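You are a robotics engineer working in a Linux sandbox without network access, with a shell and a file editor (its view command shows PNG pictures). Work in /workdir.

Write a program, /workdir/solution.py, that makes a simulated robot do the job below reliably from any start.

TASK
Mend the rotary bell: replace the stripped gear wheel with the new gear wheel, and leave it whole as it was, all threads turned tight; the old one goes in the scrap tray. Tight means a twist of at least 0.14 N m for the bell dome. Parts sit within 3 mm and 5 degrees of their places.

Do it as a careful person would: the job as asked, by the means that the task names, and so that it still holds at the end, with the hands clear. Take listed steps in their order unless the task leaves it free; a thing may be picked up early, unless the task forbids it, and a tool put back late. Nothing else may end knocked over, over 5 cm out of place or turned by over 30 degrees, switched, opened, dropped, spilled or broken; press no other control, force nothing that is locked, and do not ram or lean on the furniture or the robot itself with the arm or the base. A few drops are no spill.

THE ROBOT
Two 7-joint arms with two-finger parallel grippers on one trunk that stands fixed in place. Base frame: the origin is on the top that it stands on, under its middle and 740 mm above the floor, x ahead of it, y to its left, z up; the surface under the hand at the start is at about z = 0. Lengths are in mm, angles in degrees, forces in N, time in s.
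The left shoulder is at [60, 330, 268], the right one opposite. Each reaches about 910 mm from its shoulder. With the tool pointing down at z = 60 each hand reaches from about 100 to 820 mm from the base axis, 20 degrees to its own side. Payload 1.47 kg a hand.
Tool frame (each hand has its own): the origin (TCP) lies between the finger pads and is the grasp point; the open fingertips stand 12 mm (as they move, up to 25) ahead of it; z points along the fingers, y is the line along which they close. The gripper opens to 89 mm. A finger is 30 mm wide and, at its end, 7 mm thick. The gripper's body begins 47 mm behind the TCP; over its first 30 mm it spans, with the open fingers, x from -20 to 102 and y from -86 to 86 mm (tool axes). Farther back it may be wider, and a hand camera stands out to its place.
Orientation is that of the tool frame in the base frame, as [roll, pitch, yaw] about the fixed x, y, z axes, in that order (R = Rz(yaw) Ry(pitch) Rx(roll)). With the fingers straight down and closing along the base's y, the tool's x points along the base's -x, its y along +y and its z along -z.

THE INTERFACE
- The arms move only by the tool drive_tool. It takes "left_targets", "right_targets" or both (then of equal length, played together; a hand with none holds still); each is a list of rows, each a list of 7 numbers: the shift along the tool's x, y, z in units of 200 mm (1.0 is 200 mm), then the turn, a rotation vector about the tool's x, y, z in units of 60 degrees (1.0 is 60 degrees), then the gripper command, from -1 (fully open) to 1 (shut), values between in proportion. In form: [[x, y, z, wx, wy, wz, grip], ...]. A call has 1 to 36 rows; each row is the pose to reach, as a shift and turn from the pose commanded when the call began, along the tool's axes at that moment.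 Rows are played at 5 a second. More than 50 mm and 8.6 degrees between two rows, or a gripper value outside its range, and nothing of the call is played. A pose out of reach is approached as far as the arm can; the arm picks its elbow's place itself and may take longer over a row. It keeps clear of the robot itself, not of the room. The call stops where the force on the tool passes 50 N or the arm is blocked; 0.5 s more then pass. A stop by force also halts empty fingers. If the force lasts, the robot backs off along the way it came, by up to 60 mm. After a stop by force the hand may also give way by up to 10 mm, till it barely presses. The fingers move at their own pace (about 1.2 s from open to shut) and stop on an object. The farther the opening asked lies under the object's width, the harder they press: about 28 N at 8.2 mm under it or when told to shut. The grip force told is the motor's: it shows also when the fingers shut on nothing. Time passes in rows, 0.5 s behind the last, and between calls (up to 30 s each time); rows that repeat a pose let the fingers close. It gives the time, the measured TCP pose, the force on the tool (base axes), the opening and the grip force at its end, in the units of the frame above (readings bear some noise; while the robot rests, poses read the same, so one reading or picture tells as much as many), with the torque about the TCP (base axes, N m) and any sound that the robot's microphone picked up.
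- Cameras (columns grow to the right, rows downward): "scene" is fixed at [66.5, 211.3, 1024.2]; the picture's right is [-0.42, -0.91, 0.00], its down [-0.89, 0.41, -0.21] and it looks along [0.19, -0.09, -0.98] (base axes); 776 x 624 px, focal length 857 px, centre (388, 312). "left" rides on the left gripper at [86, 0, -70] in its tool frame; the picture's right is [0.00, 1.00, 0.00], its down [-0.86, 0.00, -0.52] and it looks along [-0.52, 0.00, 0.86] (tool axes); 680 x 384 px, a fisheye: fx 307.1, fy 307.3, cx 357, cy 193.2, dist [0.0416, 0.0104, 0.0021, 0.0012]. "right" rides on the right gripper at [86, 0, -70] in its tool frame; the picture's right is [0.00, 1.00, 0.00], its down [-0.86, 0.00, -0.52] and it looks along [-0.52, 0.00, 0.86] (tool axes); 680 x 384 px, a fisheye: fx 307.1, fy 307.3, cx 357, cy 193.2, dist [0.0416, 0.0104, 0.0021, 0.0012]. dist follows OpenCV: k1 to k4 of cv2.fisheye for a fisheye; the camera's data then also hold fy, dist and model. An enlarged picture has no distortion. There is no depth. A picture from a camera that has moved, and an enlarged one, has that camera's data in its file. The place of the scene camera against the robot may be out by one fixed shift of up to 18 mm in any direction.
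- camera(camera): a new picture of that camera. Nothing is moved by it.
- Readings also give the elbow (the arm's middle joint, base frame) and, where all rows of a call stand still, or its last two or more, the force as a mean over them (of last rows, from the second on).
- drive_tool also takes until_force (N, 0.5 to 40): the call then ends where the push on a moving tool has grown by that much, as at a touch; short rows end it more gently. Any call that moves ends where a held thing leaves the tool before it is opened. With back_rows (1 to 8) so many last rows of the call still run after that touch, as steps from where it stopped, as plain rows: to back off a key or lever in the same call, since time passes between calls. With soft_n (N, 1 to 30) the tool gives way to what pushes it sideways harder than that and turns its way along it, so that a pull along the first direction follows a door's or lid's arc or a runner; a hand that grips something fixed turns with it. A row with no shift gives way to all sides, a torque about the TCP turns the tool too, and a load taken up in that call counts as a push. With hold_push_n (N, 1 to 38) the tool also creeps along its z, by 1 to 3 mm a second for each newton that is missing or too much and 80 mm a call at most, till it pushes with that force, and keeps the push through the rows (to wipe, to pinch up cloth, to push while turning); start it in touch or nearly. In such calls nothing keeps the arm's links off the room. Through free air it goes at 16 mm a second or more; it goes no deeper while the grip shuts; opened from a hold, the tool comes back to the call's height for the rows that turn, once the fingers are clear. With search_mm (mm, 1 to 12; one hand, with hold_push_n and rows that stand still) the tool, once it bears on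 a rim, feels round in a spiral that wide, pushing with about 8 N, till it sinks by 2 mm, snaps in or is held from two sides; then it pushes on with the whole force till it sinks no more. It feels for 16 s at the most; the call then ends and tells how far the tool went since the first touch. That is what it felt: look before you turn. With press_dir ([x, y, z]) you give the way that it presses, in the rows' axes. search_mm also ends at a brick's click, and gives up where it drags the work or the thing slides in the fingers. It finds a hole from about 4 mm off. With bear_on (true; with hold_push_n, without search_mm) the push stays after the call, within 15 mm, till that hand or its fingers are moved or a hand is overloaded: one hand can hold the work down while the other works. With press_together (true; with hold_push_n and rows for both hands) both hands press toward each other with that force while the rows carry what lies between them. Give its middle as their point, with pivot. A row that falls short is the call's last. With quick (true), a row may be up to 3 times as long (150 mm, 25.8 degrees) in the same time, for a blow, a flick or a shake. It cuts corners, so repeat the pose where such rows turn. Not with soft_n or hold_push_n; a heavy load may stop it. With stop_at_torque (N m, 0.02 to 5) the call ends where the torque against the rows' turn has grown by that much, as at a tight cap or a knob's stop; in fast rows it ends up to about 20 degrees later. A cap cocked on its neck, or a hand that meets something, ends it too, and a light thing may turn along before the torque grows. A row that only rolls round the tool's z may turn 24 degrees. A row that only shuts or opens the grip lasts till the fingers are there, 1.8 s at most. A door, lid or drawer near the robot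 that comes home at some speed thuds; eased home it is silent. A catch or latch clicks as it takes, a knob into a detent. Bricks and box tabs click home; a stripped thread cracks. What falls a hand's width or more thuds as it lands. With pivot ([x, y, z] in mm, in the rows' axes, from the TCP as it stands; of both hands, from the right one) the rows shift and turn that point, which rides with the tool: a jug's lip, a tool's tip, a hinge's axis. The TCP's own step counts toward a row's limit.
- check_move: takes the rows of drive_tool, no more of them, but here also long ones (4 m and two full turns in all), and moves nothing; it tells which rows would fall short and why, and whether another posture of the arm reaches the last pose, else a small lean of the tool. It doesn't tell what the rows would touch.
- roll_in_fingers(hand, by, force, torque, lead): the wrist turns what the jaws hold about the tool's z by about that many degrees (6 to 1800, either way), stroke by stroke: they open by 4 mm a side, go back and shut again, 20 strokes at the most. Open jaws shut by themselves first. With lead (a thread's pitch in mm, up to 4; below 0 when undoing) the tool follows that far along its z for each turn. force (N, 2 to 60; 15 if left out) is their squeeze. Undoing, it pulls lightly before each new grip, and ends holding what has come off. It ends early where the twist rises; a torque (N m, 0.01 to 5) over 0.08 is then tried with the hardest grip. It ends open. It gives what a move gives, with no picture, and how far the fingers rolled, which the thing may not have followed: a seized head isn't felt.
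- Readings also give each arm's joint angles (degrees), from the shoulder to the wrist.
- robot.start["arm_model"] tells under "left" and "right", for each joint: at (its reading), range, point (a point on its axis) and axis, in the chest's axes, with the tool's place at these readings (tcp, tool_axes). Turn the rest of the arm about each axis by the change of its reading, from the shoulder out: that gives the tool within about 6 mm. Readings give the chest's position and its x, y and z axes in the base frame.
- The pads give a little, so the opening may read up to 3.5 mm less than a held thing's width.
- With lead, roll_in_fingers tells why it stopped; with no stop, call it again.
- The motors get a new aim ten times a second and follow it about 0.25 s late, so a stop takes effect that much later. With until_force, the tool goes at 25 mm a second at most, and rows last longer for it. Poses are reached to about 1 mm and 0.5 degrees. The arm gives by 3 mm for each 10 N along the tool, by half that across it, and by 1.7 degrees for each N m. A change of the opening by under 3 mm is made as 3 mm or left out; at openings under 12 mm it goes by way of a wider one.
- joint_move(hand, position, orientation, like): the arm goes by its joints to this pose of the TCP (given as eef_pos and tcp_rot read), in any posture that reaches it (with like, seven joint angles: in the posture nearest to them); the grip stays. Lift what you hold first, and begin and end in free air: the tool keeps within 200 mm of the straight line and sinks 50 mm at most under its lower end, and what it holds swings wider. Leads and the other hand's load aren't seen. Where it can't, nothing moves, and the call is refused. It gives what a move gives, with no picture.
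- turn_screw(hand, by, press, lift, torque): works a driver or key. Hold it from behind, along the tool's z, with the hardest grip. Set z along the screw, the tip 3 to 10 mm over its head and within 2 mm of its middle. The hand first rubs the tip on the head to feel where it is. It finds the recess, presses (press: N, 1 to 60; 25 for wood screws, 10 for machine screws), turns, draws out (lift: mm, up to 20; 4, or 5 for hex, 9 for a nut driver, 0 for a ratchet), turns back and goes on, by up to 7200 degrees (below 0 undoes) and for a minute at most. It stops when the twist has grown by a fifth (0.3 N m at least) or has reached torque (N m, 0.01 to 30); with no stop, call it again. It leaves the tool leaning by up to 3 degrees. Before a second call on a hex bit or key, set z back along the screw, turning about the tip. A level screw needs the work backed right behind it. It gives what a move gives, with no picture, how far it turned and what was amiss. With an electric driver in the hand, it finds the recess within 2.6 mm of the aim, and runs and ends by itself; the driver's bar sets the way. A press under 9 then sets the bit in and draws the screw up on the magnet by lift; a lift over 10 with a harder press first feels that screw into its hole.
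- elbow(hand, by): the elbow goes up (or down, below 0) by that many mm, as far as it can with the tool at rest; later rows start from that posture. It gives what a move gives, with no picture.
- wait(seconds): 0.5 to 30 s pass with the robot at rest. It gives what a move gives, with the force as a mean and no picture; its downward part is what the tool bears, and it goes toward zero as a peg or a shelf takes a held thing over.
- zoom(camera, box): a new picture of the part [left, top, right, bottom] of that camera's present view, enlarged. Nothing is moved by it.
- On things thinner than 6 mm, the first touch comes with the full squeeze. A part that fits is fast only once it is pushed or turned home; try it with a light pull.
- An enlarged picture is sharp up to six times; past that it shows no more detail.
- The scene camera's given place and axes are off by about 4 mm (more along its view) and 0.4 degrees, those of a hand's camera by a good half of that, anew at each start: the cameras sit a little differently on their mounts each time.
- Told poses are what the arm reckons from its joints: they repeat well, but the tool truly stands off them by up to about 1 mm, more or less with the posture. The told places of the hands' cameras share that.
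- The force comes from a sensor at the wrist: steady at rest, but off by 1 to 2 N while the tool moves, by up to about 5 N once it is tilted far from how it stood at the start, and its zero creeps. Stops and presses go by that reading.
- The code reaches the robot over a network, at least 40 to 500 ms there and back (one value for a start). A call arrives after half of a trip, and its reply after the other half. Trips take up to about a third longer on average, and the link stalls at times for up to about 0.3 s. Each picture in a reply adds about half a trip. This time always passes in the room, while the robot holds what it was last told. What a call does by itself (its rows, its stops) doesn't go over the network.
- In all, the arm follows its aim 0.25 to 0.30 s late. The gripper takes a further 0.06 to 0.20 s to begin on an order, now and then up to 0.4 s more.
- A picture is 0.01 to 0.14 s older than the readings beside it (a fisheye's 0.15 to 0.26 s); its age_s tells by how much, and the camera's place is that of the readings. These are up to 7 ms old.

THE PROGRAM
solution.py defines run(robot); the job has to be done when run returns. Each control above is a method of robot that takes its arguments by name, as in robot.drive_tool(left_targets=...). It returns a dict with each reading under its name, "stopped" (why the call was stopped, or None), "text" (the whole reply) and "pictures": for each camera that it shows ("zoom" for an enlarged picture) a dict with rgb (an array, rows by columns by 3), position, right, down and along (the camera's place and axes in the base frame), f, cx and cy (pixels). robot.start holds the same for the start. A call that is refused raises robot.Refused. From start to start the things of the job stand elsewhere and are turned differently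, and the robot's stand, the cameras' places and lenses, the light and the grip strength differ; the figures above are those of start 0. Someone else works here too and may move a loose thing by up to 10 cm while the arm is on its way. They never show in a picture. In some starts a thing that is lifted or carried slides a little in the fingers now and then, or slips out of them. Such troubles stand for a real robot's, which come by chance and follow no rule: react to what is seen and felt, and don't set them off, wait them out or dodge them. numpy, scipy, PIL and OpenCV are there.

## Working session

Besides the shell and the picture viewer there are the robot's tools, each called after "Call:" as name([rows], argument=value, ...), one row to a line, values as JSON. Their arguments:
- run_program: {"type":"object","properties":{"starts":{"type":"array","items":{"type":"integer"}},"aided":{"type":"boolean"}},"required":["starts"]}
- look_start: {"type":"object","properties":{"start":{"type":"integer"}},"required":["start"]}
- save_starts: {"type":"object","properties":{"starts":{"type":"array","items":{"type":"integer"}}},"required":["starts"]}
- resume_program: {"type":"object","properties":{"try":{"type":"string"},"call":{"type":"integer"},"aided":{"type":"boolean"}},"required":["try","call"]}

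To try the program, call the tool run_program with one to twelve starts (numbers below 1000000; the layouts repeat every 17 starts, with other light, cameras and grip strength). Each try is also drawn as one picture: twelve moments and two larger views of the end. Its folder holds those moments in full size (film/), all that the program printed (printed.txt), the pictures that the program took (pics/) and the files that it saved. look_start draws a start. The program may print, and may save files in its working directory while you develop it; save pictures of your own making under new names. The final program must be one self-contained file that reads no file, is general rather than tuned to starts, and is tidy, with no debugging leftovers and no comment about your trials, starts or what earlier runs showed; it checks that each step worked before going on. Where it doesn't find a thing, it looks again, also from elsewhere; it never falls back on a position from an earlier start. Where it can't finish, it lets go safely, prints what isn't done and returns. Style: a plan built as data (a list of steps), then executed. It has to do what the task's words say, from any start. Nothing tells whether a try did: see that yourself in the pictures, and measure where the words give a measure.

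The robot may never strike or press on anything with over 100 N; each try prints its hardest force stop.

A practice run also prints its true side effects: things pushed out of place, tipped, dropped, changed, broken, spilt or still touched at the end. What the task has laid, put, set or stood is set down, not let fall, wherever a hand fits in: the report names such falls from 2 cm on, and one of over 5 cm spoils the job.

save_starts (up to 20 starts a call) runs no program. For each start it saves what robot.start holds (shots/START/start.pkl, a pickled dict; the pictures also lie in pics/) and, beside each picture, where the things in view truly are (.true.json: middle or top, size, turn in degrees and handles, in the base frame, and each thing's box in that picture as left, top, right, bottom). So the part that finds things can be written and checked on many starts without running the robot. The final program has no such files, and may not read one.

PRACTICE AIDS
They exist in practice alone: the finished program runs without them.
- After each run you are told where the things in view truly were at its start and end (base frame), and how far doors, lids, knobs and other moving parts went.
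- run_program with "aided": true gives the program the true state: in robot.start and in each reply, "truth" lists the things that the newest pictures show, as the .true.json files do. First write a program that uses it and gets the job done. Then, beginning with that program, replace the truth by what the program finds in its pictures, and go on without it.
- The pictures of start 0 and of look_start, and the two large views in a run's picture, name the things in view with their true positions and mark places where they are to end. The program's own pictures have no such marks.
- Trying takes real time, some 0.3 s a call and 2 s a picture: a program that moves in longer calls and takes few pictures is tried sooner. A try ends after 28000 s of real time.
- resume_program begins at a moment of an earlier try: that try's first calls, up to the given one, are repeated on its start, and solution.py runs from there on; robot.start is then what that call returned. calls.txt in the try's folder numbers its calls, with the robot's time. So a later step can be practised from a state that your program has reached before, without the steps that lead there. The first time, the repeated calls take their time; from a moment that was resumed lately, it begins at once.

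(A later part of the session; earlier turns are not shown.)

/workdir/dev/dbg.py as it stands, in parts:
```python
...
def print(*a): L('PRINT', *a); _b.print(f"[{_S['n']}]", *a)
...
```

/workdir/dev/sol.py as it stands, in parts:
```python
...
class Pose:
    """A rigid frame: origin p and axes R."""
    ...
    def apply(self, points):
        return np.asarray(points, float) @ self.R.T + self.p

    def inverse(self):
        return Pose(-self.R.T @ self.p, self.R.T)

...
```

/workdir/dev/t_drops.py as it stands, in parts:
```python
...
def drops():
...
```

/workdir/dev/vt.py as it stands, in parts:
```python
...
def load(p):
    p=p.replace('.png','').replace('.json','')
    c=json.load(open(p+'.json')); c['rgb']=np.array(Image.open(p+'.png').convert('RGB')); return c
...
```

```bash
cd /workdir; cat dev/src/f_job.py
```

```text
# ------------------------------------------------------------ parts and seats

@dataclass(frozen=True)
class Part:
    name: str
    outline: Callable
    tint: str
    radius: float           # of a circle round it
    height: float
    width: float            # between the pads
    spare: float            # how much wider the fingers open to take it
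    grip_height: float      # of the TCP above its foot
    period: float           # the turn after which it looks the same; 0 if it is round


DOME = Part("bell dome", dome_outline, "pale", 29, 28, 58, 17, 24.0, 0)
COLLAR = Part("retaining collar", collar_outline, "red", 6, 8, 12, 14, 26.8, 0)
STRIKER = Part("striker", striker_outline, "brass", 22.5, 18, 16, 12, 36.5, 180)
OLD_GEAR = Part("stripped gear wheel", gear_outline, "brown", 10.4, 11, 20, 11, 30.7, TOOTH_PITCH)
NEW_GEAR = Part("new gear wheel", gear_outline, "pale", 10.4, 11, 20, 11, 30.7, TOOTH_PITCH)


@dataclass(frozen=True)
class Seat:
    name: str
    on: str                 # "bell", "board", "tray" or "table"
    height: float           # of the part's foot when it is home
    lead: float = 0.0       # how far above that the part meets the post, pin or peg
    play: float = 1.3       # how much higher it may be let go


TABLE = Seat("table", "table", 0.0, play=2.5)
TRAY = Seat("scrap tray", "tray", 4.0, play=2.5)
MIDDLE_PEG = Seat("middle peg", "board", BOARD_TOP, PEGS["middle peg"][1], play=2.0)
TALL_PEG = Seat("tall peg", "board", BOARD_TOP, PEGS["tall peg"][1], play=2.0)
PIN = Seat("gear pin", "bell", 54.8, 11.0)
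POST_FOOT = Seat("foot of the post", "bell", 55.0, POST_TOP - 55.0)
POST_GROOVE = Seat("groove of the post", "bell", 71.0, POST_TOP - 71.0, play=3.0)
THREAD = Seat("thread of the post", "bell", 60.0, 5.0, play=3.2)

BOARD_SIZE, TRAY_SIZE = (140, 60), (110, 80)
CRUISE = 142.0              # TCP height at which any held part clears the bell
SURVEY_HEIGHT = 320.0
USUAL_YAW = 90.0
YAW_RANGE = (0.0, 300.0)    # what the wrist can be rolled to
SHOULDER = np.array([60.0, 330.0, 268.0])
GOOD_FIT = 0.4
THREAD_PITCH = 0.8
STROKE_START, STROKE = 20.0, 240.0
TIGHT = 0.2
TRIES = 5


def in_work_area(point):
    return 70 < point[0] < 500 and -330 < point[1] < 490 and distance(point, SHOULDER) > 120


def hand_envelope(opening):
    """Points round the fingers, their links, the gripper body and the camera, in the tool frame."""
    half = opening / 2
    slabs = [((-15, 15), half + 9, 25), ((-15, 15), half + 25, -5), ((-20, 102), half + 42, -47)]
    return np.array([[x, y, z] for (back, front), side, z in slabs
                     for x in np.linspace(back, front, 7) for y in np.linspace(-side, side, 9)])


# ------------------------------------------------------------ what is where

class Workshop:
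    """The working arm, its camera and all that has been found."""

    def __init__(self, robot):
        self.robot = robot
        self.arm = Arm(robot, "left")
        self.correction = Pose()
        self.lens = self.wide_view()
        self.free = np.zeros(MAP_POINTS.shape[:2], bool)
        self.tall = np.zeros_like(self.free)
        self.bell = self.board = self.tray = None
        self.work_yaw = USUAL_YAW
        self.places = {}        # where each part was last seen
        self.seats = {}         # what it sat on then
        self.homes = {}         # each bell seat, in the bell's frame
        self.held = self.grasp = None
        self.snapped = False

    # pictures

    def wide_view(self):
        picture = self.robot.camera(camera="left")["pictures"]["left"]
        return View(picture, self.correction, self.arm.opening)

    def close_view(self, point, radius):
        camera = self.arm.pose @ CAMERA_MOUNT @ self.correction
        size = np.array(self.lens.rgb.shape[1::-1])
        half = int(np.clip(self.lens.focal[0] * radius / np.linalg.norm(point - camera.p), 57, size[1] // 2 - 1))
        middle = np.clip(np.round(self.lens.project(point, camera)), half, size - half)
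        box = [int(value) for value in (*(middle - half), *(middle + half))]
        picture = self.robot.zoom(camera="left", box=box)["pictures"]["zoom"]
        return View(picture, self.correction, self.arm.opening)

    def sight(self, part, expected, span, any_yaw=False, depth=0):
        """The part's pose if it stands upright within this span and depth of the expected one, else None."""
        view = self.close_view(expected.p + [0, 0, part.height / 2], part.radius + span + 4)
        if part is STRIKER:
            spins = np.arange(-90, 90, 3.0) if any_yaw else np.arange(-9, 10, 3.0)
        else:
            spins = np.arange(-3, 3) * part.period / 6 if part.period else [0]
        ray = (expected.p - view.camera.p) / (expected.p - view.camera.p)[2]
        poses = [upright(expected.p + rise * ray, expected.yaw + spin)
                 for spin in spins for rise in np.arange(-depth, depth + 1, 3)]
        fit = match(view, part.outline, poses, (span, span, 0), (9, 9, 0.5 + depth, 0, 0, 20 * bool(part.period)),
                    step=0.4 + span / 60)
        if fit.score < GOOD_FIT:
            return None
        return fit.pose.shifted(ray * (expected.p - fit.pose.p)[2]) if depth else fit.pose

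    def sight_on_seat(self, part, seat, target):
        """The part's pose, with its height and tilt, if it is on or just over its seat."""
        view = self.close_view(target.p + [0, 0, part.height / 2], part.radius + 8)
        spins = np.arange(-2, 3) * min(part.period / 5, 3.0) if part.period else [0]
        fit = match(view, part.outline, [target.spun(spin).raised(rise) for spin in spins for rise in (0, 2, 4)],
                    (3, 3, 0), (0.6, 0.6, 3, 3, 3, 20 * bool(part.period)) if seat.lead else (3, 3, 1, 3, 3, 20 * bool(part.period)),
                    step=0.4, expected=target)
        return fit.pose if fit.score > GOOD_FIT else None

    def sight_in_hand(self):
        """Renews where the held part sits between the fingers."""
        part, tool = self.held, self.arm.pose
        view = self.close_view((tool @ self.grasp).apply([0, 0, part.height / 2]), part.radius + 10)
        expected, axes = view.tool @ self.grasp, view.tool.R
        spins = np.arange(-2, 3) * min(part.period / 5, 4.0) if part.period else [0]
        turning = 20 * bool(part.period)
        for span, leans in ((3, [0]), (9, np.arange(-24, 25, 8))):
            poses = [Pose(expected.p, turn(*(lean * axes[:, 1])) @ expected.R @ turn(z=spin))
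                     for lean in leans for spin in spins]
            fit = match(view, part.outline, poses, (span, 0, span), (5, 0.5, 5, 0.3, 8, turning), 0.4, axes)
            if fit.score > GOOD_FIT + 0.15:
                break
        if fit.score < GOOD_FIT:
            raise Mishap(f"the {part.name} is not seen in the fingers")
        level = Pose(fit.pose.p, axes @ np.diag([-1.0, 1.0, -1.0]))
        seen = level.inverse() @ fit.pose
        if part is DOME and seen.tilt < 3.5:
            fit = refine([view], part.outline, level @ upright([0, 0, 0], seen.yaw), (5, 0.5, 5, 0, 0, turning), axes)
        self.grasp = view.tool.inverse() @ fit.pose

    def sight_bell(self):
        view = self.close_view(self.bell.p + [0, 0, 65], 32)
        fit = match(view, base_outline, [self.bell], (2, 2, 0), (1.5, 1.5, 0, 0, 0, 0), step=0.4)
        if fit.score > 0.25:
            self.bell = fit.pose

    def sight_board(self, point, radius, span):
        """Renews the board's pose; tells whether it is still about where it was."""
        view = self.close_view(point, radius)
        spins = [0] if span < 5 else [half + spin for half in (0, 180) for spin in (-3, -1.5, 0, 1.5, 3)]
        fit = match(view, board_outline, [self.board.spun(spin) for spin in spins], (span, span, 0),
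                    (span, span, 0.6, 0, 0, span / 3), step=0.4 + span / 25)
        if fit.score > GOOD_FIT:
            self.board = fit.pose
        return fit.score > GOOD_FIT

    # getting about

    def travel(self, point, yaw, height=CRUISE):
        """Goes over this point; the hand is swung only over the bell, where there is room."""
        arm = self.arm
        if arm.aim.p[2] < min(height, CRUISE) - 5:
            arm.move(arm.aim.at_height(CRUISE), step=20)
        if abs(yaw - arm.yaw) > 30:
            if self.bell and arm.aim.p[2] < SURVEY_HEIGHT - 10 and distance(arm.aim.p, self.bell.p) > 20:
                arm.move(hand_pose([*self.bell.p[:2], arm.aim.p[2]], arm.yaw))
            arm.swing(yaw)
        arm.move(hand_pose([*point[:2], height], yaw), settle=2)

    def room_for_hand(self, point, opening, ignore):
        """The yaws at which the hand fits in at this point, the roomiest first."""
        low = ~self.free & ~ignore
        raised = self.tall | (map_range(self.bell.p) < 50) | (map_box(self.bell, 230, 60) & ~self.free)
        rooms = {"low": clearance(low), "raised": clearance(raised), "tall": clearance(self.tall)}
        merits = {}
        for yaw in np.arange(YAW_RANGE[0], YAW_RANGE[1] + 1, 15):
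            points = hand_pose(point, yaw).apply(hand_envelope(opening))
            cells, z = map_cell(points), points[:, 2]
            room = np.select([z < 32, z < 95], [rooms["low"][cells], rooms["raised"][cells]], rooms["tall"][cells])
            merits[float(yaw)] = min(room.min(), 20) - np.mean(room < 4) * 100 - abs(yaw - self.work_yaw) / 40
        return sorted(merits, key=lambda yaw: -merits[yaw])

    def best_yaw(self, point, opening, ignore):
        for yaw in self.room_for_hand(point, opening, ignore):
            if self.arm.reaches(point, yaw):
                return yaw
        raise Mishap(f"the place {np.round(point)} is out of reach")

    def free_spot(self, part):
        """A clear place on the table, near the bell, to put this part."""
        room = clearance(~self.free | self.tall)
        merit = np.minimum(room, part.radius + 60) - 0.05 * map_range(self.bell.p)
        merit[(map_range(SHOULDER) < 225) | (MAP_POINTS[..., 0] < 170) | (clearance(self.tall) < 95)] -= 100
        return upright(MAP_POINTS[np.unravel_index(merit.argmax(), merit.shape)])

    # searching

    def note_surface(self, view):
        """Updates the map of the bare table top and the places of the tray and the board."""
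        top = TopView(view, 0)
        self.free[top.seen] = top.mask("table")[top.seen]
        tray = TopView(view, 24).oblong("red", *TRAY_SIZE)
        self.tray = tray or self.tray
        return tray

    def spot(self, part, view, floor):
        """The part's pose if this wide view, and a close one after it, show it standing at that height."""
        points = TopView(view, floor + 0.7 * part.height).spots(part.tint, 0.9 * min(part.radius, part.width * 0.7))
        for point in [point for point in points if in_work_area(point)][:3]:
            pose = self.sight(part, upright(point + [0, 0, floor]), 12, any_yaw=True, depth=18 * (part is DOME))
            if pose:
                return pose
        return None

    def stations(self, near=None):
        """Goes to one lookout after another and gives the wide view from each."""
        lookouts = [(290, y, SURVEY_HEIGHT) for y in (330, 130, -70, -240)]
        if near is not None:
            lookouts.sort(key=lambda lookout: abs(lookout[1] + 50 - near[1]))
            lookouts.insert(0, (float(np.clip(near[0], 220, 340)), near[1] - 10, 260))
        lookouts += [(x, y, 280) for x, ys in ((210, (-160, 30)), (340, (230, 30, -160))) for y in ys]
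        for x, y, z in lookouts:
            self.travel((x, y), USUAL_YAW, z)
            yield self.wide_view()

    def search(self, part, near):
        for view in self.stations(near):
            self.note_surface(view)
            pose = self.spot(part, view, 0.0)
            if pose:
                self.places[part], self.seats[part] = pose, TABLE
                return pose
        raise Mishap(f"the {part.name} is nowhere to be seen")


# -------------------------------------------------------------------- actions

def clear_idle_arm(shop):
    """Takes the right hand up and out to its own side."""
    idle = Arm(shop.robot, "right")
    idle.move(idle.aim.at_height(max(idle.aim.p[2], 340)))
    idle.move(Pose([260, -500, 340], idle.aim.R))


def survey(shop):
    """Finds the bell, the board, the tray and the new gear wheel, and maps the bare table."""
    arm = shop.arm
    arm.move(arm.aim.at_height(max(arm.aim.p[2], SURVEY_HEIGHT)))
    arm.move(Pose([320, 330, SURVEY_HEIGHT], arm.aim.R))
    seen = np.zeros_like(shop.free)
    for count, view in enumerate(shop.stations(), 1):
        top = TopView(view, 0)
        shop.free |= top.mask("table")
        seen |= top.seen
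        shop.board = shop.board or TopView(view, BOARD_TOP).oblong("wood", *BOARD_SIZE)
        shop.tray = shop.tray or TopView(view, 24).oblong("red", *TRAY_SIZE)
        for part, seat in ((DOME, THREAD), (NEW_GEAR, TABLE)):
            if not shop.places.get(part):
                shop.places[part], shop.seats[part] = shop.spot(part, view, seat.height), seat
        if count >= 3 and shop.board and shop.tray and all(shop.places.values()):
            break
    else:
        raise Mishap("the bell, the board, the tray and the new gear wheel are not all in sight")
    shop.bell = shop.places[DOME].at_height(0)
    known = map_box(shop.tray, 150, 120) | map_box(shop.board, 160, 80) | (map_range(shop.bell.p) < 120)
    shop.tall = cv2.morphologyEx((seen & ~shop.free & ~known).astype(np.uint8), cv2.MORPH_OPEN, disc(16)) > 0


def measure_dome(shop):
    """Looks at the dome from three sides, which also tells how the camera sits on the hand."""
    views = []
    for yaw in (90, 180, 270):
        shop.travel(shop.bell.p, yaw, 150)
        views.append(shop.close_view(shop.bell.p + [0, 0, 74], 48))
    fit = calibrate(views, dome_outline, shop.bell.raised(THREAD.height))
    if fit.score < GOOD_FIT - 0.05:
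        raise Mishap("the dome's outline is not clear")
    shop.correction = shop.correction @ fit.camera_change
    shop.places[DOME], shop.bell = fit.pose, fit.pose.at_height(0)
    shop.homes[THREAD] = upright([0, 0, THREAD.height])


def measure_works(shop):
    """Measures the opened bell, and the camera's place on the hand more finely."""
    shop.arm.grip(60)
    views = []
    for yaw, height in ((90, 200), (180, 135), (270, 135), (90, 135)):
        shop.travel(shop.bell.p, yaw, height)
        views.append(shop.close_view(shop.bell.p + [0, 0, 68], 36))
    first = match(views[-1], base_and_collar_outline, [shop.bell.spun(spin) for spin in range(0, 360, 3)],
                  (2, 2, 0), (2, 2, 0, 0, 0, 5))
    fit = refine(views, base_and_collar_outline, first.pose, (2, 2, 0, 0, 0, 2),
                 camera_spread=(1, 1, 1.5, 0.25, 0.25, 0.25), reaches=(1.5, 1, 0.7, 0.5, 0.35, 0.25))
    if fit.score < GOOD_FIT - 0.1:
        raise Mishap("the opened bell's outline is not clear")
    shop.correction, shop.bell = shop.correction @ fit.camera_change, fit.pose
    shop.work_yaw = (shop.bell.yaw + 180 - 20) % 180 + 20
    striker = shop.sight(STRIKER, shop.bell.raised(POST_FOOT.height), 2, any_yaw=True)
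    if not striker:
        raise Mishap("the striker is not seen in the bell")
    shop.homes[POST_GROOVE] = upright([0, 0, POST_GROOVE.height])
    shop.homes[POST_FOOT] = upright([0, 0, POST_FOOT.height], striker.yaw - shop.bell.yaw)
    for part, seat in ((COLLAR, POST_GROOVE), (STRIKER, POST_FOOT)):
        shop.places[part], shop.seats[part] = shop.bell @ shop.homes[seat], seat


def measure_pin(shop):
    """The stripped gear wheel shows where its pin stands and how the teeth lie."""
    shop.arm.grip(40)
    expected = shop.bell @ upright([14.5, 0, PIN.height])
    shop.travel(expected.p, shop.work_yaw, 125)
    shop.sight_bell()
    gear = shop.sight(OLD_GEAR, expected, 4)
    if not gear:
        raise Mishap("the stripped gear wheel is not seen in the bell")
    shop.places[OLD_GEAR], shop.seats[OLD_GEAR] = gear, PIN
    shop.homes[PIN] = (shop.bell.inverse() @ gear).at_height(PIN.height)


def grasp_yaw(shop, part, pose):
    if part is STRIKER:
        return shop.work_yaw + wrap(pose.yaw - shop.work_yaw, 180)
    if shop.seats[part].on in ("bell", "board"):
        return shop.work_yaw
    return shop.best_yaw(pose.p + [0, 0, part.grip_height], part.width + part.spare,
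                         map_range(pose.p) < part.radius + 10 + part.height / 2)


def find_board(shop):
    shop.travel(shop.board.p + 15 * heading(shop.work_yaw), shop.work_yaw)
    if shop.sight_board(shop.board.p, 88, 9):
        return
    for view in shop.stations(shop.board.p):
        shop.note_surface(view)
        board = TopView(view, BOARD_TOP).oblong("wood", *BOARD_SIZE)
        if board:
            shop.board = board
            shop.travel(shop.board.p + 15 * heading(shop.work_yaw), shop.work_yaw)
            if shop.sight_board(shop.board.p, 88, 9):
                return
    raise Mishap("the board is nowhere to be seen")


def find_tray(shop):
    shop.travel([np.clip(shop.tray.p[0], 220, 340), shop.tray.p[1] + 10], USUAL_YAW, 190)
    if not shop.note_surface(shop.wide_view()) and not any(map(shop.note_surface, shop.stations(shop.tray.p))):
        raise Mishap("the scrap tray is nowhere to be seen")


def unscrew_dome(shop, grasp):
    """Undoes the dome under a light pull, so that it rises as soon as its thread ends."""
    arm = shop.arm
    for _ in range(8):
        arm.swing(STROKE_START)
        arm.move(hand_pose(grasp, STROKE_START), step=3)
        zero = arm.force
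        arm.grip(DOME.width - 10)
        arm.screw(grasp, STROKE, THREAD_PITCH, 15, rise=2.2)
        grasp = grasp + [0, 0, THREAD_PITCH * STROKE / 360]
        if (arm.force - zero)[2] > -1.8:
            arm.drive(arm.aim.raised(6), step=1.5, until_force=4)
            if arm.pose.p[2] > grasp[2] + 6:
                return
        arm.drive(hand_pose(arm.pose.p, arm.yaw), step=3, loaded=True)
        arm.grip(DOME.width + DOME.spare)
    raise Mishap("the dome does not come off its thread")


def pick_up(shop, part):
    """Looks at the part from close by, takes it and lifts it clear."""
    arm = shop.arm
    arm.grip(part.width + part.spare)
    pose = shop.places[part]
    screwed = shop.seats[part] is THREAD
    for _ in range(3):
        yaw = grasp_yaw(shop, part, pose)
        shop.travel(pose.p, yaw)
        if shop.seats[part].on != "bell":
            seen = shop.sight(part, pose, 12, any_yaw=False)
            if not seen:
                pose = shop.search(part, pose.p)
                continue
            pose = seen
        arm.move(hand_pose(pose.p + [0, 0, part.height + 55], yaw), step=25, settle=2)
        seen = shop.sight(part, pose, 4)
        if seen:
            break
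        pose = shop.search(part, pose.p)
    else:
        raise Mishap(f"the {part.name} is not where it was seen")
    pose = shop.places[part] = seen
    if part is STRIKER:
        yaw = grasp_yaw(shop, part, pose)
    grasp = hand_pose(pose.p + [0, 0, part.grip_height + 0.5 * screwed], yaw)
    arm.move(grasp.raised(6), step=8, until_force=5)
    arm.move(grasp, step=3, until_force=4)
    arm.centre_on(grasp)
    if screwed:
        unscrew_dome(shop, grasp.p)
    arm.grip(max(part.width - 10, 0))
    if abs(arm.opening - part.width + 0.5) > 2.5:
        raise Mishap(f"the fingers did not close on the {part.name}")
    shop.held, arm.held_width = part, part.width
    shop.grasp = grasp.inverse() @ pose if screwed else arm.pose.inverse() @ pose
    arm.move(arm.aim.raised(shop.seats[part].lead + 8), step=3)


def find_seat(shop, part, seat):
    """Brings the held part over its seat and gives the pose that it is to have there."""
    arm = shop.arm
    yaw = shop.work_yaw
    if seat.on == "table":
        target = shop.free_spot(part)
        shop.travel(target.p, yaw)
    elif seat.on == "tray":
        find_tray(shop)
        target = shop.tray.at_height(seat.height)
        yaw = shop.best_yaw(target.p + [0, 0, part.grip_height], part.width + part.spare,
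                            map_box(shop.tray, *TRAY_SIZE))
        shop.travel(target.p, yaw)
    elif seat.on == "board":
        find_board(shop)
        peg = upright([PEGS[seat.name][0], 0, seat.height])
        target = shop.board @ peg
        arm.move(hand_pose([*target.p[:2], CRUISE], yaw))
        arm.move(hand_pose(target.p + [0, 0, part.grip_height + seat.lead + 35], yaw), step=25, settle=2)
        if not shop.sight_board(target.p, 36, 3):
            raise Mishap("the board is not where it was seen")
        target = shop.board @ peg
    else:
        target = shop.bell @ shop.homes[seat]
        shop.travel(target.p, 270 if seat is THREAD else yaw, 175 if seat is THREAD else CRUISE)
        shop.sight_bell()
        target = shop.bell @ shop.homes[seat]
    shop.sight_in_hand()
    carried = (hand_pose(target.p, arm.yaw) @ shop.grasp).yaw
    keeps_yaw = seat.on == "bell" and part.period
    return upright(target.p, carried + (wrap(target.yaw - carried, part.period) if keeps_yaw else 0))


def lower(shop, seat, target):
    """Lowers the held part onto its seat; tells whether it got home."""
    arm = shop.arm
    home = target @ shop.grasp.inverse()
    arm.move(home.raised(max(seat.lead, 3) + 10), step=12, until_force=6)
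    if seat.lead:
        for gap in (6, 3.5, 1.8):
            arm.move(home.raised(seat.lead + gap), step=3)
        arm.centre_on(home.raised(seat.lead + 1.8))
    for _ in range(5):
        arm.drive(home.raised(-2.5), step=1.3, until_force=3)
        left = arm.pose.p[2] - home.p[2]
        if left < seat.play or not seat.lead:
            break
        arm.press(arm.pose.p[2] - 1.5, 3)
        if arm.pose.p[2] - home.p[2] > left - 0.7:
            if left < seat.lead - 4:
                break
            arm.feel_for_hole()
            if arm.pose.p[2] - home.p[2] > left - 0.7:
                break
        home = Pose([*arm.pose.p[:2], home.p[2]], home.R)
    return arm.pose.p[2] - home.p[2] < seat.play


def start_thread(shop, target):
    """Turns the held dome onto the thread and tries it with a light pull."""
    arm = shop.arm
    zero = arm.force
    arm.screw(target.p, -STROKE, THREAD_PITCH, 8, rise=-1.0, stop_at_torque=0.12)
    rest = arm.aim
    arm.drive(rest.raised(3.5), step=0.6, settle=2, loaded=True)
    holds = (arm.force - zero)[2] < -2.5
    arm.drive(rest.raised(1.0), step=0.6, loaded=True)
    return holds


def set_down(shop, part, seat):
    """Puts the held part on its seat, lets go and looks whether it sits there."""
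    arm = shop.arm
    target = find_seat(shop, part, seat)
    offsets = [np.zeros(3)] + [reach * heading(arm.yaw + angle) for reach in (1.0, 2.0) for angle in (0, 180, 90, 270)]
    for offset in offsets if seat.lead else offsets[:1]:
        if lower(shop, seat, target.shifted(offset)):
            break
        arm.move(arm.aim.raised(max(4, target.p[2] + seat.lead + 10 - (arm.aim @ shop.grasp).p[2])), step=3)
        shop.sight_in_hand()
    else:
        raise Mishap(f"the {part.name} does not go onto the {seat.name}")
    if seat is THREAD and not start_thread(shop, target):
        raise Mishap("the dome's thread did not take")
    shop.places[part], shop.seats[part], shop.held = target, seat, None
    arm.grip(part.width + part.spare)
    clear = hand_pose(target.p + [0, 0, part.height + 55], arm.yaw)
    arm.move(arm.aim.raised(12), step=4)
    arm.move(clear, step=15, settle=2)
    seen = shop.sight_on_seat(part, seat, target)
    if not seen or seen.p[2] - target.p[2] > seat.play + 0.5 or (seat.lead and distance(seen.p, target.p) > 2):
        raise Mishap(f"the {part.name} is not seen on the {seat.name}")
    shop.places[part] = upright(seen.p, seen.yaw)
    if seat is TABLE:
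        shop.free[map_range(seen.p) < part.radius] = False


def transfer(shop, part, seat):
    if not shop.arm.held_width:
        shop.held = None
        pick_up(shop, part)
    set_down(shop, part, seat)


def snap_collar(shop):
    """Presses the collar home with the fingertips on either side of the post."""
    arm = shop.arm
    home = shop.bell @ shop.homes[POST_GROOVE]
    touch = hand_pose(home.p + [0, 0, COLLAR.height + fingertip_lead(7)], shop.work_yaw)
    if not shop.snapped:
        arm.grip(16)
        shop.travel(home.p, shop.work_yaw, touch.p[2] + 20)
        arm.move(touch.raised(5), step=4, until_force=4)
        arm.centre_on(touch.raised(5))
        arm.grip(7.3)
        arm.drive(touch.raised(-1), step=1, until_force=3)
        shop.snapped = arm.press(touch.p[2] - 2.5, 34)
        arm.grip(20)
        arm.move(touch.raised(25), step=5, settle=2)
    seen = shop.sight_on_seat(COLLAR, POST_GROOVE, home)
    if not seen or seen.p[2] - home.p[2] > (1.3 if shop.snapped else 0.5):
        shop.snapped = False
        raise Mishap("the collar has not snapped into its groove")


def tighten_dome(shop):
    """Screws the dome down, then takes it again and feels that it bears the twist."""
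    arm = shop.arm
    grasp = hand_pose([*shop.bell.p[:2], shop.places[DOME].p[2] + DOME.grip_height + 0.3], 200)
    arm.grip(DOME.width + DOME.spare)
    shop.travel(grasp.p, 200)
    arm.move(grasp.raised(8), step=10, until_force=5)
    arm.move(grasp, step=3, until_force=4)
    arm.centre_on(grasp)
    for _ in range(3):
        arm.roll(by=1800, force=30, lead=THREAD_PITCH, torque=TIGHT)
        if "twist" in arm.stopped:
            break
    home = shop.bell @ shop.homes[THREAD]
    shop.places[DOME] = home
    grasp = hand_pose(home.p + [0, 0, DOME.grip_height + 0.3], arm.yaw)
    arm.move(grasp, step=2)
    arm.centre_on(grasp)
    zero = arm.read("ft_torque")[2]
    arm.grip(DOME.width - 10)
    twist = 0.0
    for _ in range(12):
        twist = arm.read("ft_torque")[2] - zero
        if twist > TIGHT - 0.02:
            break
        arm.drive(arm.aim.spun(-0.6), settle=2, loaded=True)
    arm.grip(DOME.width + DOME.spare)
    arm.move(grasp.raised(60), step=10, settle=2)
    seen = shop.sight_on_seat(DOME, THREAD, home)
    if twist < TIGHT - 0.02 or not seen or seen.p[2] - home.p[2] > 1.5:
        raise Mishap("the dome is not tight")


def stand_clear(shop):
    shop.travel(shop.bell.p, shop.arm.yaw, 250)


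# ----------------------------------------------------------------------- plan

PLAN = [
    ("take the right hand out of the way", clear_idle_arm),
    ("find the things", survey),
    ("measure the bell", measure_dome),
    ("unscrew the dome and set it aside", transfer, DOME, TABLE),
    ("measure the opened bell", measure_works),
    ("put the collar on its peg", transfer, COLLAR, MIDDLE_PEG),
    ("put the striker on its peg", transfer, STRIKER, TALL_PEG),
    ("measure the gear's pin", measure_pin),
    ("put the stripped gear wheel in the scrap tray", transfer, OLD_GEAR, TRAY),
    ("fit the new gear wheel", transfer, NEW_GEAR, PIN),
    ("put the striker back", transfer, STRIKER, POST_FOOT),
    ("put the collar back", transfer, COLLAR, POST_GROOVE),
    ("snap the collar home", snap_collar),
    ("start the dome on its thread", transfer, DOME, THREAD),
    ("turn the dome tight", tighten_dome),
    ("take the hand clear", stand_clear),
]


def attempt(shop, words, action, *arguments):
    """Carries out one step of the plan, trying again after a mishap; tells whether it was done."""
    for _ in range(TRIES):
        try:
            action(shop, *arguments)
            return True
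        except (Mishap, shop.robot.Refused) as mishap:
            print(f"{words}: {mishap}")
    return False


def run(robot):
    shop = Workshop(robot)
    for index, step in enumerate(PLAN):
        if not attempt(shop, *step):
            print("Not done: " + "; ".join(words for words, *_ in PLAN[index:]))
            return
    print("The bell is mended.")
```

```bash
cd /workdir; cat dev/x_drop.py; echo ------; cat dev/t_drops.py; echo ------; cat dev/t_lying.py; echo -----; cat dev/vt.py; echo ----; cat dev/x_reach.py; ls runs
```

```text
import pickle
def side_views(shop, part):
    """right camera looks at the held part from below / the side"""
    arm = shop.arm
    for lean in (0, 30, 60, -30):
        pass
def look_around(shop, tag):
    arm = shop.arm
    arm.grip(50)
    shop.travel(arm.aim.p, 90, 230)
    r = shop.robot.camera(camera='left')
    T = {t['name']: t for t in r.get('truth', [])}
    return T
TN = {DOME: 'bell dome', COLLAR: 'retaining collar', STRIKER: 'bell striker', OLD_GEAR: 'stripped gear wheel', NEW_GEAR: 'new gear wheel'}
def drop(shop, part, start, goal, rng):
    arm = shop.arm
    arm.move(hand_pose(start, 90))
    n = max(2, math.ceil(np.linalg.norm(np.subtract(goal, start)) / 30))
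    path = [hand_pose(np.array(start) + (np.array(goal) - start) * k / n, 90) for k in range(1, n + 1)]
    rows = [arm.row(p) for p in path]
    for r in rows[rng.integers(0, n - 1):]: r[6] = 1 - 2 * (part.width + 14) / 89
    arm.reading = shop.robot.drive_tool(left_targets=rows + [rows[-1]] * 5); arm.aim = arm.pose; arm.jaw = arm.opening; arm.held_width = None; shop.held = None
    T = look_around(shop, part.name)
    t = T.get(TN[part])
    if not t:
        for y in (-150, 50, 250):
            shop.travel((300, y), 90, 320); T = {t['name']: t for t in shop.robot.camera(camera='left')['truth']}; t = t or T.get(TN[part])
    print('DROP', part.name, np.round(start), '->', np.round(goal), t and (t['centre'], t['yaw'], t['tilt'], t['foot_top_z']))
    if t:
        c = np.array(t['centre'])
        for yaw in (90, 180):
            shop.travel(c, yaw, CRUISE); arm.move(hand_pose([*c[:2], max(c[2] + 70, 125 if distance(c, shop.bell.p) < 130 else 0)], yaw), settle=2)
            v = shop.close_view(c, part.radius + 14)
            pickle.dump(dict(truth=t, correction=(shop.correction.p, shop.correction.R), bell=(shop.bell.p, shop.bell.R), n=_S['n'], opening=arm.opening), open(f'drop_{_S["n"]:03d}.pkl', 'wb'))
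    return t
def _run(robot):
    shop = Workshop(robot)
    for step in PLAN[:5]:
        if not attempt(shop, *step): return
    rng = np.random.default_rng(int(abs(robot.start['left_eef_pos'][0]) * 10))
    b = shop.bell.p
    def one(part):
        pick_up(shop, part)
        shop.arm.move(shop.arm.aim.at_height(CRUISE), step=20)
        if rng.random() < 0.5:
            a = rng.uniform(0, 360); s = b + [0, 0, CRUISE] + heading(a) * 8; g = s + heading(a) * 60
        else:
            f = shop.free_spot(part).p; h = rng.uniform(75, 142); a = rng.uniform(0, 360)
            shop.travel(f, 90); s = f + [0, 0, h] - heading(a) * 30; g = s + heading(a) * rng.choice([2, 60])
        t = drop(shop, part, s, g, rng)
        if t: shop.free[map_range(np.array(t['centre'])) < part.radius + 5] = False
    for part in (COLLAR, STRIKER, OLD_GEAR, NEW_GEAR, DOME):
        try:
            if part is OLD_GEAR: measure_pin(shop)
            one(part)
        except Mishap as m: print('x', part.name, m)
def _nosearch(self, part, near): raise Mishap('no search')
Workshop.search = _nosearch
------
from vt import *
import pickle,re
def drops():
    out=[]
    for r in sorted(glob.glob('/workdir/runs/024_start*')):
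        pk=sorted(glob.glob(r+'/drop_*.pkl'))
        if not pk: continue
        calls=open(r+'/calls.txt').read().split('\n')
        zc=[int(l.split()[0].strip(':.')) for l in calls if ' zoom' in l or 'zoom(' in l]
        zs=zooms(r); assert len(zc)==len(zs),(len(zc),len(zs))
        for p in pk:
            d=pickle.load(open(p,'rb')); d['pic']=zs[zc.index(d['n'])]; d['run']=r; out.append(d)
    return out
if __name__=='__main__':
    D=drops(); ims=[]
    for i,d in enumerate(D):
        t=d['truth']
        if t['tilt']>5:
            im=load(d['pic'])['rgb']; im=np.clip((im/255)**0.7*255,0,255).astype(np.uint8).copy()
            h=im.shape[0]; im=im[h//6:-h//6,h//6:-h//6].copy(); im=cv2.resize(im,(300,300),interpolation=cv2.INTER_AREA)
            cv2.putText(im,f"{i} {t['name'][:12]} t{t['tilt']} z{t['centre'][2]}",(3,16),0,0.55,(255,255,0),2); ims.append(im)
    sheet(ims,nc=6); print(len(ims), D[0]['truth'])
------
from t_drops import *
from multiprocessing import Pool
P={'retaining collar':(COLLAR,4,(90,)),'bell striker':(STRIKER,14,(80,)),'stripped gear wheel':(OLD_GEAR,8,(48,90)),'new gear wheel':(NEW_GEAR,8,(48,90)),'bell dome':(DOME,5,(20,40,62))}
D=drops()
def one(i):
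    ds=D[i:i+2]; t=ds[0]['truth']; part,waist,tilts=P[t['name']]
    cal=Pose(*ds[0]['correction']); views=[View(load(d['pic']),cal,d['opening']) for d in ds]
    c=np.array(t['centre'])+[3,-2,2]
    if part is STRIKER: R=[turn(z=y)@turn(x=a) for a in (0,180) for y in range(0,180,5)]+[turn(z=y)@turn(x=80) for y in range(0,360,5)]
    else:
        spins=np.arange(3)*part.period/3 if part.period else [0]
        R=[turn(x=a)@turn(z=s) for a in (0,180) for s in spins]+[turn(z=y)@turn(x=a)@turn(z=s) for a in tilts for y in range(0,360,10) for s in spins]
    poses=[Pose(c,r)@Pose([0,0,-part.height/2]) for r in R]
    t0=time.time(); f=match_in_views(views,part.outline,poses,10)
    mid=f.pose.apply([0,0,part.height/2])
    txt=f"{i} {t['name'][:12]:12s} true tilt {t['tilt']:3d} z {t['centre'][2]} | fit tilt {f.pose.tilt:5.1f} dpos {np.round(mid-t['centre'],1)} score {f.score:.2f} waist z {f.pose.apply([0,0,waist])[2]:.1f} {time.time()-t0:.1f}s"
    return txt,[draw(v,part.outline,f,str(i)) for v in views],t['tilt']
if __name__=='__main__':
    with Pool(4) as p: R=p.map(one,range(0,len(D),2))
    for r in R: print(r[0])
    cut=lambda im:im[im.shape[0]//7:-im.shape[0]//7,im.shape[0]//7:-im.shape[0]//7]
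    sheet([cut(i) for r in R if r[2]>5 for i in r[1]],nc=6,size=300)
-----
import sys,json,glob,time; sys.path.insert(0,'/workdir/dev')
from sol import *
import sol
from PIL import Image
def load(p):
    p=p.replace('.png','').replace('.json','')
    c=json.load(open(p+'.json')); c['rgb']=np.array(Image.open(p+'.png').convert('RGB')); return c
CAL1=Pose([-.1,-1.63,-.61],turn(-.14,.07,.3)); np.set_printoptions(suppress=True,linewidth=200)
def V(p,cal=None,op=89): return View(load(p),cal or Pose(),op)
def draw(view,outline,fit,txt=''):
    im=np.clip((view.rgb/255)**0.7*255,0,255).astype(np.uint8).copy()
    pts,n=view.edges(outline,fit.pose)
    for a in view.project(fit.pose.apply(pts),view.camera@fit.camera_change): cv2.circle(im,(int(a[0]*16),int(a[1]*16)),20,(0,255,0),-1,cv2.LINE_AA,4)
    cv2.putText(im,f'{txt} {fit.score:.2f}',(5,22),0,0.7,(255,255,0),2)
    return im
def sheet(ims,out='/tmp/a.png',nc=4,size=None):
    if size: ims=[cv2.resize(i,(int(size*i.shape[1]/i.shape[0]),size),interpolation=cv2.INTER_AREA) for i in ims]
    H=max(i.shape[0] for i in ims); W=max(i.shape[1] for i in ims)
    ims=[np.pad(i,((0,H-i.shape[0]),(0,W-i.shape[1]),(0,0))) for i in ims]
    ims+=[np.zeros_like(ims[0])]*(-len(ims)%nc)
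    Image.fromarray(np.vstack([np.hstack(ims[i:i+nc]) for i in range(0,len(ims),nc)])).save(out)
def ps(p): return f'{np.round(p.p,2)} yaw {p.yaw:.1f} tilt {p.tilt:.1f}'
def cs(p): return f'{np.round(p.p,2)} {np.round(turn_vector(p.R),2)}'
RUNS=sorted(glob.glob('/workdir/runs/01[89]_start*'))
def zooms(r): return sorted(glob.glob(r+'/pics/*zoom.png'))
----

def _run(robot):
    shop = Workshop(robot); arm = shop.arm
    clear_idle_arm(shop)
    arm.move(arm.aim.at_height(320)); arm.move(Pose([320, 330, 320], arm.aim.R))
    shop.travel((290, 130), 90, 200)
    raw = robot._r
    yaws = (0, 45, 90, 135, 180, 225, 270, 315)
    first = True
    for x in (170, 230, 290, 400):
        for y in (-150, -50, 50, 150, 250, 350, 450):
            out = ''
            for yaw in yaws:
                roll = [0, 0, float(arm.yaw - yaw) / 60]
                over = hand_pose([x, y, 150], yaw)
                tip = hand_pose([x, y, 0], yaw) @ Pose(R=turn(y=63)) @ Pose([15, 0, -25])
                r0 = arm.row(over); rows = [[0, 0, 0, *roll, r0[6]], [*r0[:3], *roll, r0[6]], arm.row(tip.raised(100)), arm.row(tip)]
                t = raw.check_move(left_targets=rows)['text']
                ok = 'every row is in reach' in t
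                out += ' ok  ' if ok else ' --  '
                L(x, y, yaw, t.replace('\n', ' ')[:420])
            _b.print(x, y, out)
002_start1
003_start1
004_start1
005_start1
006_start1
007_start0
008_start1
009_start1
010_start1
011_start1
012_start1
013_start1
014_start1
015_start1
016_start1
017_start1
018_start3
019_start17
019_start19
019_start21
019_start22
019_start23
019_start24
019_start25
019_start26
020_start0
020_start1
020_start17
021_start0
022_start0
023_start10
023_start11
023_start12
023_start13
023_start2
023_start3
023_start4
023_start5
023_start6
023_start7
023_start8
023_start9
024_start10
024_start11
024_start13
024_start14
024_start15
024_start16
024_start4
024_start7
025_start101
025_start102
025_start103
025_start104
025_start105
025_start106
025_start107
025_start108
025_start109
025_start110
025_start111
025_start16
026_start0
```

View /workdir/start0/pics/000_scene.png

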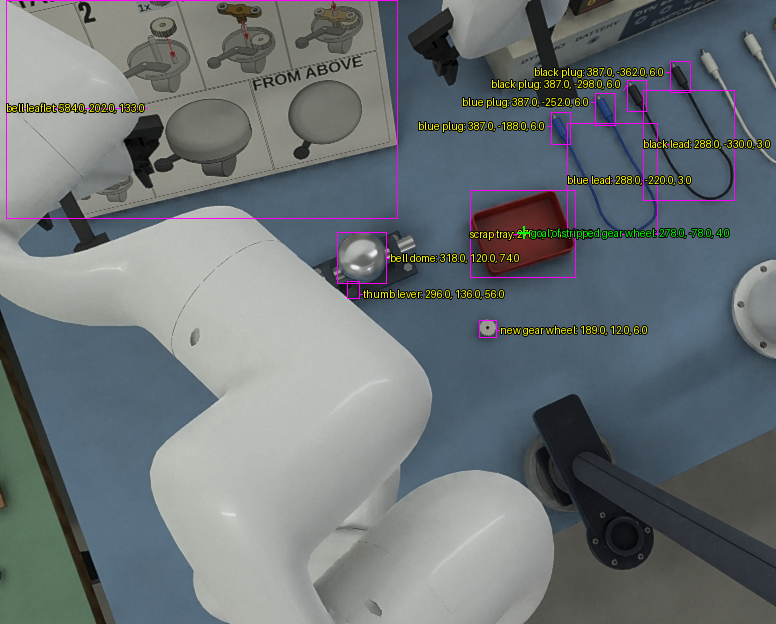

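```bash
cd /workdir/dev; python3 - <<'E'
import pickle,glob,numpy as np
np.set_printoptions(suppress=True,precision=1,linewidth=200)
s=pickle.load(open(sorted(glob.glob('/workdir/shots/*/start.pkl'))[0],'rb'))
m=s['arm_model']['left']
print(type(m), list(m) if isinstance(m,dict) else len(m))
tcp=np.array(m['tcp']);A=np.array(m['tool_axes'])
for j in m['joints'] if 'joints' in m else []:
    print(j['at'],j['range'],A@(np.array(j['point'])-tcp),A@np.array(j['axis']))
from t_drops import *
D=drops()
for d in D[::2]:
    t=d['truth']; b=Pose(*d['bell'])
    print(d['run'][-7:],t['name'][:10],t['tilt'],t['centre'],'bell frame',b.inverse().apply(t['centre']))
E
```

```text
<class 'dict'> ['at', 'range', 'point', 'axis', 'slides', 'tcp', 'tool_axes']
start10 retaining  0 [174.0, 134.0, 4.0] bell frame [-14.9 -94.8   4. ]
start10 bell strik 180 [315.0, 143.0, 9.0] bell frame [-23.5  46.3   9. ]
start10 stripped g 90 [331.0, 106.0, 9.0] bell frame [13.8 62.1  9. ]
start10 new gear w 180 [224.0, 78.0, 6.0] bell frame [ 41.5 -45.    6. ]
start10 bell dome 0 [286.0, 491.0, 14.0] bell frame [-371.3   18.2   14. ]
start11 retaining  0 [223.0, 47.0, 4.0] bell frame [-77.2 -93.9   4. ]
start11 bell strik 76 [396.0, -40.0, 11.0] bell frame [10.9 78.5 11. ]
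start11 stripped g 48 [441.0, 53.0, 7.0] bell frame [-81.7 124.1   7. ]
start11 new gear w 180 [207.0, 7.0, 6.0] bell frame [ -37.2 -110.2    6. ]
start11 bell dome 0 [292.0, 120.0, 14.0] bell frame [-149.6  -24.5   14. ]
start13 retaining  0 [324.0, 52.0, 12.0] bell frame [19.  6. 12.]
start13 bell strik 90 [220.0, -24.0, 8.0] bell frame [ 94.4 -98.4   8. ]
start13 stripped g 0 [418.0, 24.0, 6.0] bell frame [47.7 99.7  6. ]
start13 new gear w 180 [228.0, 7.0, 6.0] bell frame [ 63.5 -90.4   6. ]
start13 bell dome 63 [332.0, 71.0, 62.0] bell frame [ 0.2 14.  62. ]
start14 retaining  90 [424.0, -62.0, 6.0] bell frame [232.9 105.1   6. ]
start14 bell strik 180 [403.0, 34.0, 9.0] bell frame [136.8  84.7   9. ]
start14 stripped g 48 [358.0, 199.0, 7.0] bell frame [-28.3  40.7   7. ]
start14 bell dome 59 [329.0, 169.0, 63.0] bell frame [ 1.5 11.5 63. ]
start15 retaining  0 [412.0, 52.0, 4.0] bell frame [-32.1  94.4   4. ]
start15 bell strik 73 [245.0, 155.0, 7.0] bell frame [-135.3  -72.5    7. ]
start15 stripped g 48 [172.0, -20.0, 7.0] bell frame [  39.7 -145.9    7. ]
start15 new gear w 180 [150.0, 43.0, 6.0] bell frame [ -23.3 -167.8    6. ]
_start7 retaining  0 [327.0, 26.0, 59.0] bell frame [-6.1  8.5 59. ]
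_start7 bell strik 0 [231.0, 132.0, 9.0] bell frame [-112.6  -87.     9. ]
_start7 stripped g 129 [365.0, -85.0, 11.0] bell frame [105.5  45.9  11. ]
_start7 new gear w 0 [377.0, -70.0, 6.0] bell frame [90.6 58.   6. ]
_start7 bell dome 63 [332.0, 20.0, 62.0] bell frame [ 0.3 13.5 62. ]
```

```bash
cd /workdir/dev; python3 - <<'E'
import pickle,glob,numpy as np
np.set_printoptions(suppress=True,precision=2,linewidth=200)
s=pickle.load(open(sorted(glob.glob('/workdir/shots/*/start.pkl'))[0],'rb'))
m=s['arm_model']['left']
tcp=np.array(m['tcp']);A=np.array(m['tool_axes']);print(A,tcp)
for k in range(7):
    print(m['at'][k],m['range'][k],A@(np.array(m['point'][k])-tcp),A@np.array(m['axis'][k]))
E
sed -n 1,12p /workdir/runs/026_start0/log.txt | cut -c1-300; cat /workdir/runs/026_start0/printed.txt | head -40
```

```text
[[-1. -0. -0.]
 [-0.  1.  0.]
 [ 0.  0. -1.]] [413.3 337.7  29.8]
-54.69 [-175.0, 175.0] [353.35  -7.39  29.34] [ 0. -0.  1.]
-35.11 [-116.0, 118.0] [353.35  -7.39  29.34] [ 0.82  0.58 -0.  ]
41.22 [-175.0, 175.0] [ 450.56 -144.77 -210.5 ] [-0.33  0.47  0.82]
128.14 [-3.0, 181.0] [ 403.62 -138.41 -233.14] [ 0.3   0.88 -0.38]
22.62 [-175.0, 175.0] [  70.01  -29.61 -246.79] [ 0.91 -0.38 -0.17]
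80.43 [-95.0, 178.0] [  70.01  -29.61 -246.79] [ 0.39  0.92 -0.  ]
157.06 [-175.0, 175.0] [   0.01   -0.08 -149.8 ] [ 0.  0. -1.]
[1 t=0] __init__>wide_view camera
[1 t=0]       TRUTH new gear wheel [189.0, 12.0, 6.0] -35.0 0
[1 t=0]       TRUTH bell dome [318.0, 120.0, 74.0] -90.0 0
[1 t=0]       TRUTH bell parts board [388.0, 290.0, 10.0] -90.0 0
[1 t=0]       TRUTH scrap tray [278.0, -78.0, 13.0] 83.0 0
[2 t=1.2] clear_idle_arm>move>drive 0  pos [413.1, 337.8, 297.8] rot [180.0, 0.1, -179.9] F [0.2, -0.1, 0.1] Tz 0.0 op 88.8 0.0 
[3 t=4.4] clear_idle_arm>move>drive 0  pos [413.2, 337.7, 297.8] rot [180.0, 0.1, -179.9] F [0.1, -0.1, 0.0] Tz 0.0 op 88.8 0.0 
[4 t=5.4] move>drive 2  pos [412.9, 337.7, 320.0] rot [180.0, 0.1, -179.9] F [0.1, 0.0, -0.1] Tz 0.01 op 88.8 0.0 
[5 t=6.9] move>drive 4  pos [319.9, 329.8, 319.5] rot [180.0, 0.2, -179.9] F [0.3, 0.1, -0.3] Tz 0.01 op 88.8 0.1 
[6 t=9.3] travel>swing 9  pos [320.3, 329.9, 320.4] rot [-180.0, 0.2, 10.0] F [0.3, 0.2, -0.2] Tz 0.01 op 88.8 0.1 
[7 t=11.1] travel>swing 6  pos [320.2, 330.2, 320.6] rot [-179.7, 0.1, -90.3] F [0.3, 0.0, 0.2] Tz 0.01 op 88.8 0.1 
[8 t=13.3] travel>move>drive 8  pos [290.6, 129.9, 200.0] rot [179.8, 0.0, -90.1] F [-0.1, 0.1, 0.0] Tz 0.01 op 88.8 0.0 
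170 -150  ok   ok   ok   --   ok   --   --   --  
170 -50  ok   ok   ok   --   --   --   ok   ok  
170 50  ok   ok   --   --   --   ok   ok   ok  
170 150  ok   ok   --   --   ok   --   ok   --  
170 250  ok   --   --   --   --   --   --   --  
170 350  --   --   --   --   --   --   --   --  
170 450  --   --   ok   ok   --   --   --   ok  
230 -150  ok   ok   ok   ok   ok   --   --   --  
230 -50  ok   ok   ok   ok   --   --   ok   ok  
230 50  ok   ok   ok   --   --   ok   ok   ok  
230 150  ok   ok   --   --   ok   ok   ok   ok  
230 250  ok   ok   --   --   --   ok   ok   ok  
230 350  --   ok   ok   --   --   --   ok   ok  
230 450  ok   ok   ok   ok   --   --   ok   ok  
290 -150  ok   ok   ok   ok   ok   --   --   --  
290 -50  ok   ok   ok   ok   ok   ok   --   ok  
290 50  ok   ok   ok   ok   ok   ok   ok   ok  
290 150  ok   ok   ok   --   --   ok   ok   ok  
290 250  ok   ok   ok   --   --   ok   ok   ok  
290 350  ok   ok   ok   ok   --   --   ok   ok  
290 450  ok   ok   ok   ok   --   --   --   ok  
400 -150  --   ok   ok   ok   ok   ok   --   --  
400 -50  ok   ok   ok   ok   ok   ok   --   --  
400 50  ok   ok   ok   ok   ok   ok   --   ok  
400 150  ok   ok   ok   ok   ok   ok   ok   ok  
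400 250  ok   ok   ok   ok   ok   ok   ok   ok  
400 350  ok   ok   ok   ok   --   ok   --   ok  
400 450  ok   ok   ok   ok   ok   ok   --   ok  
calls 8 t 13.3
```

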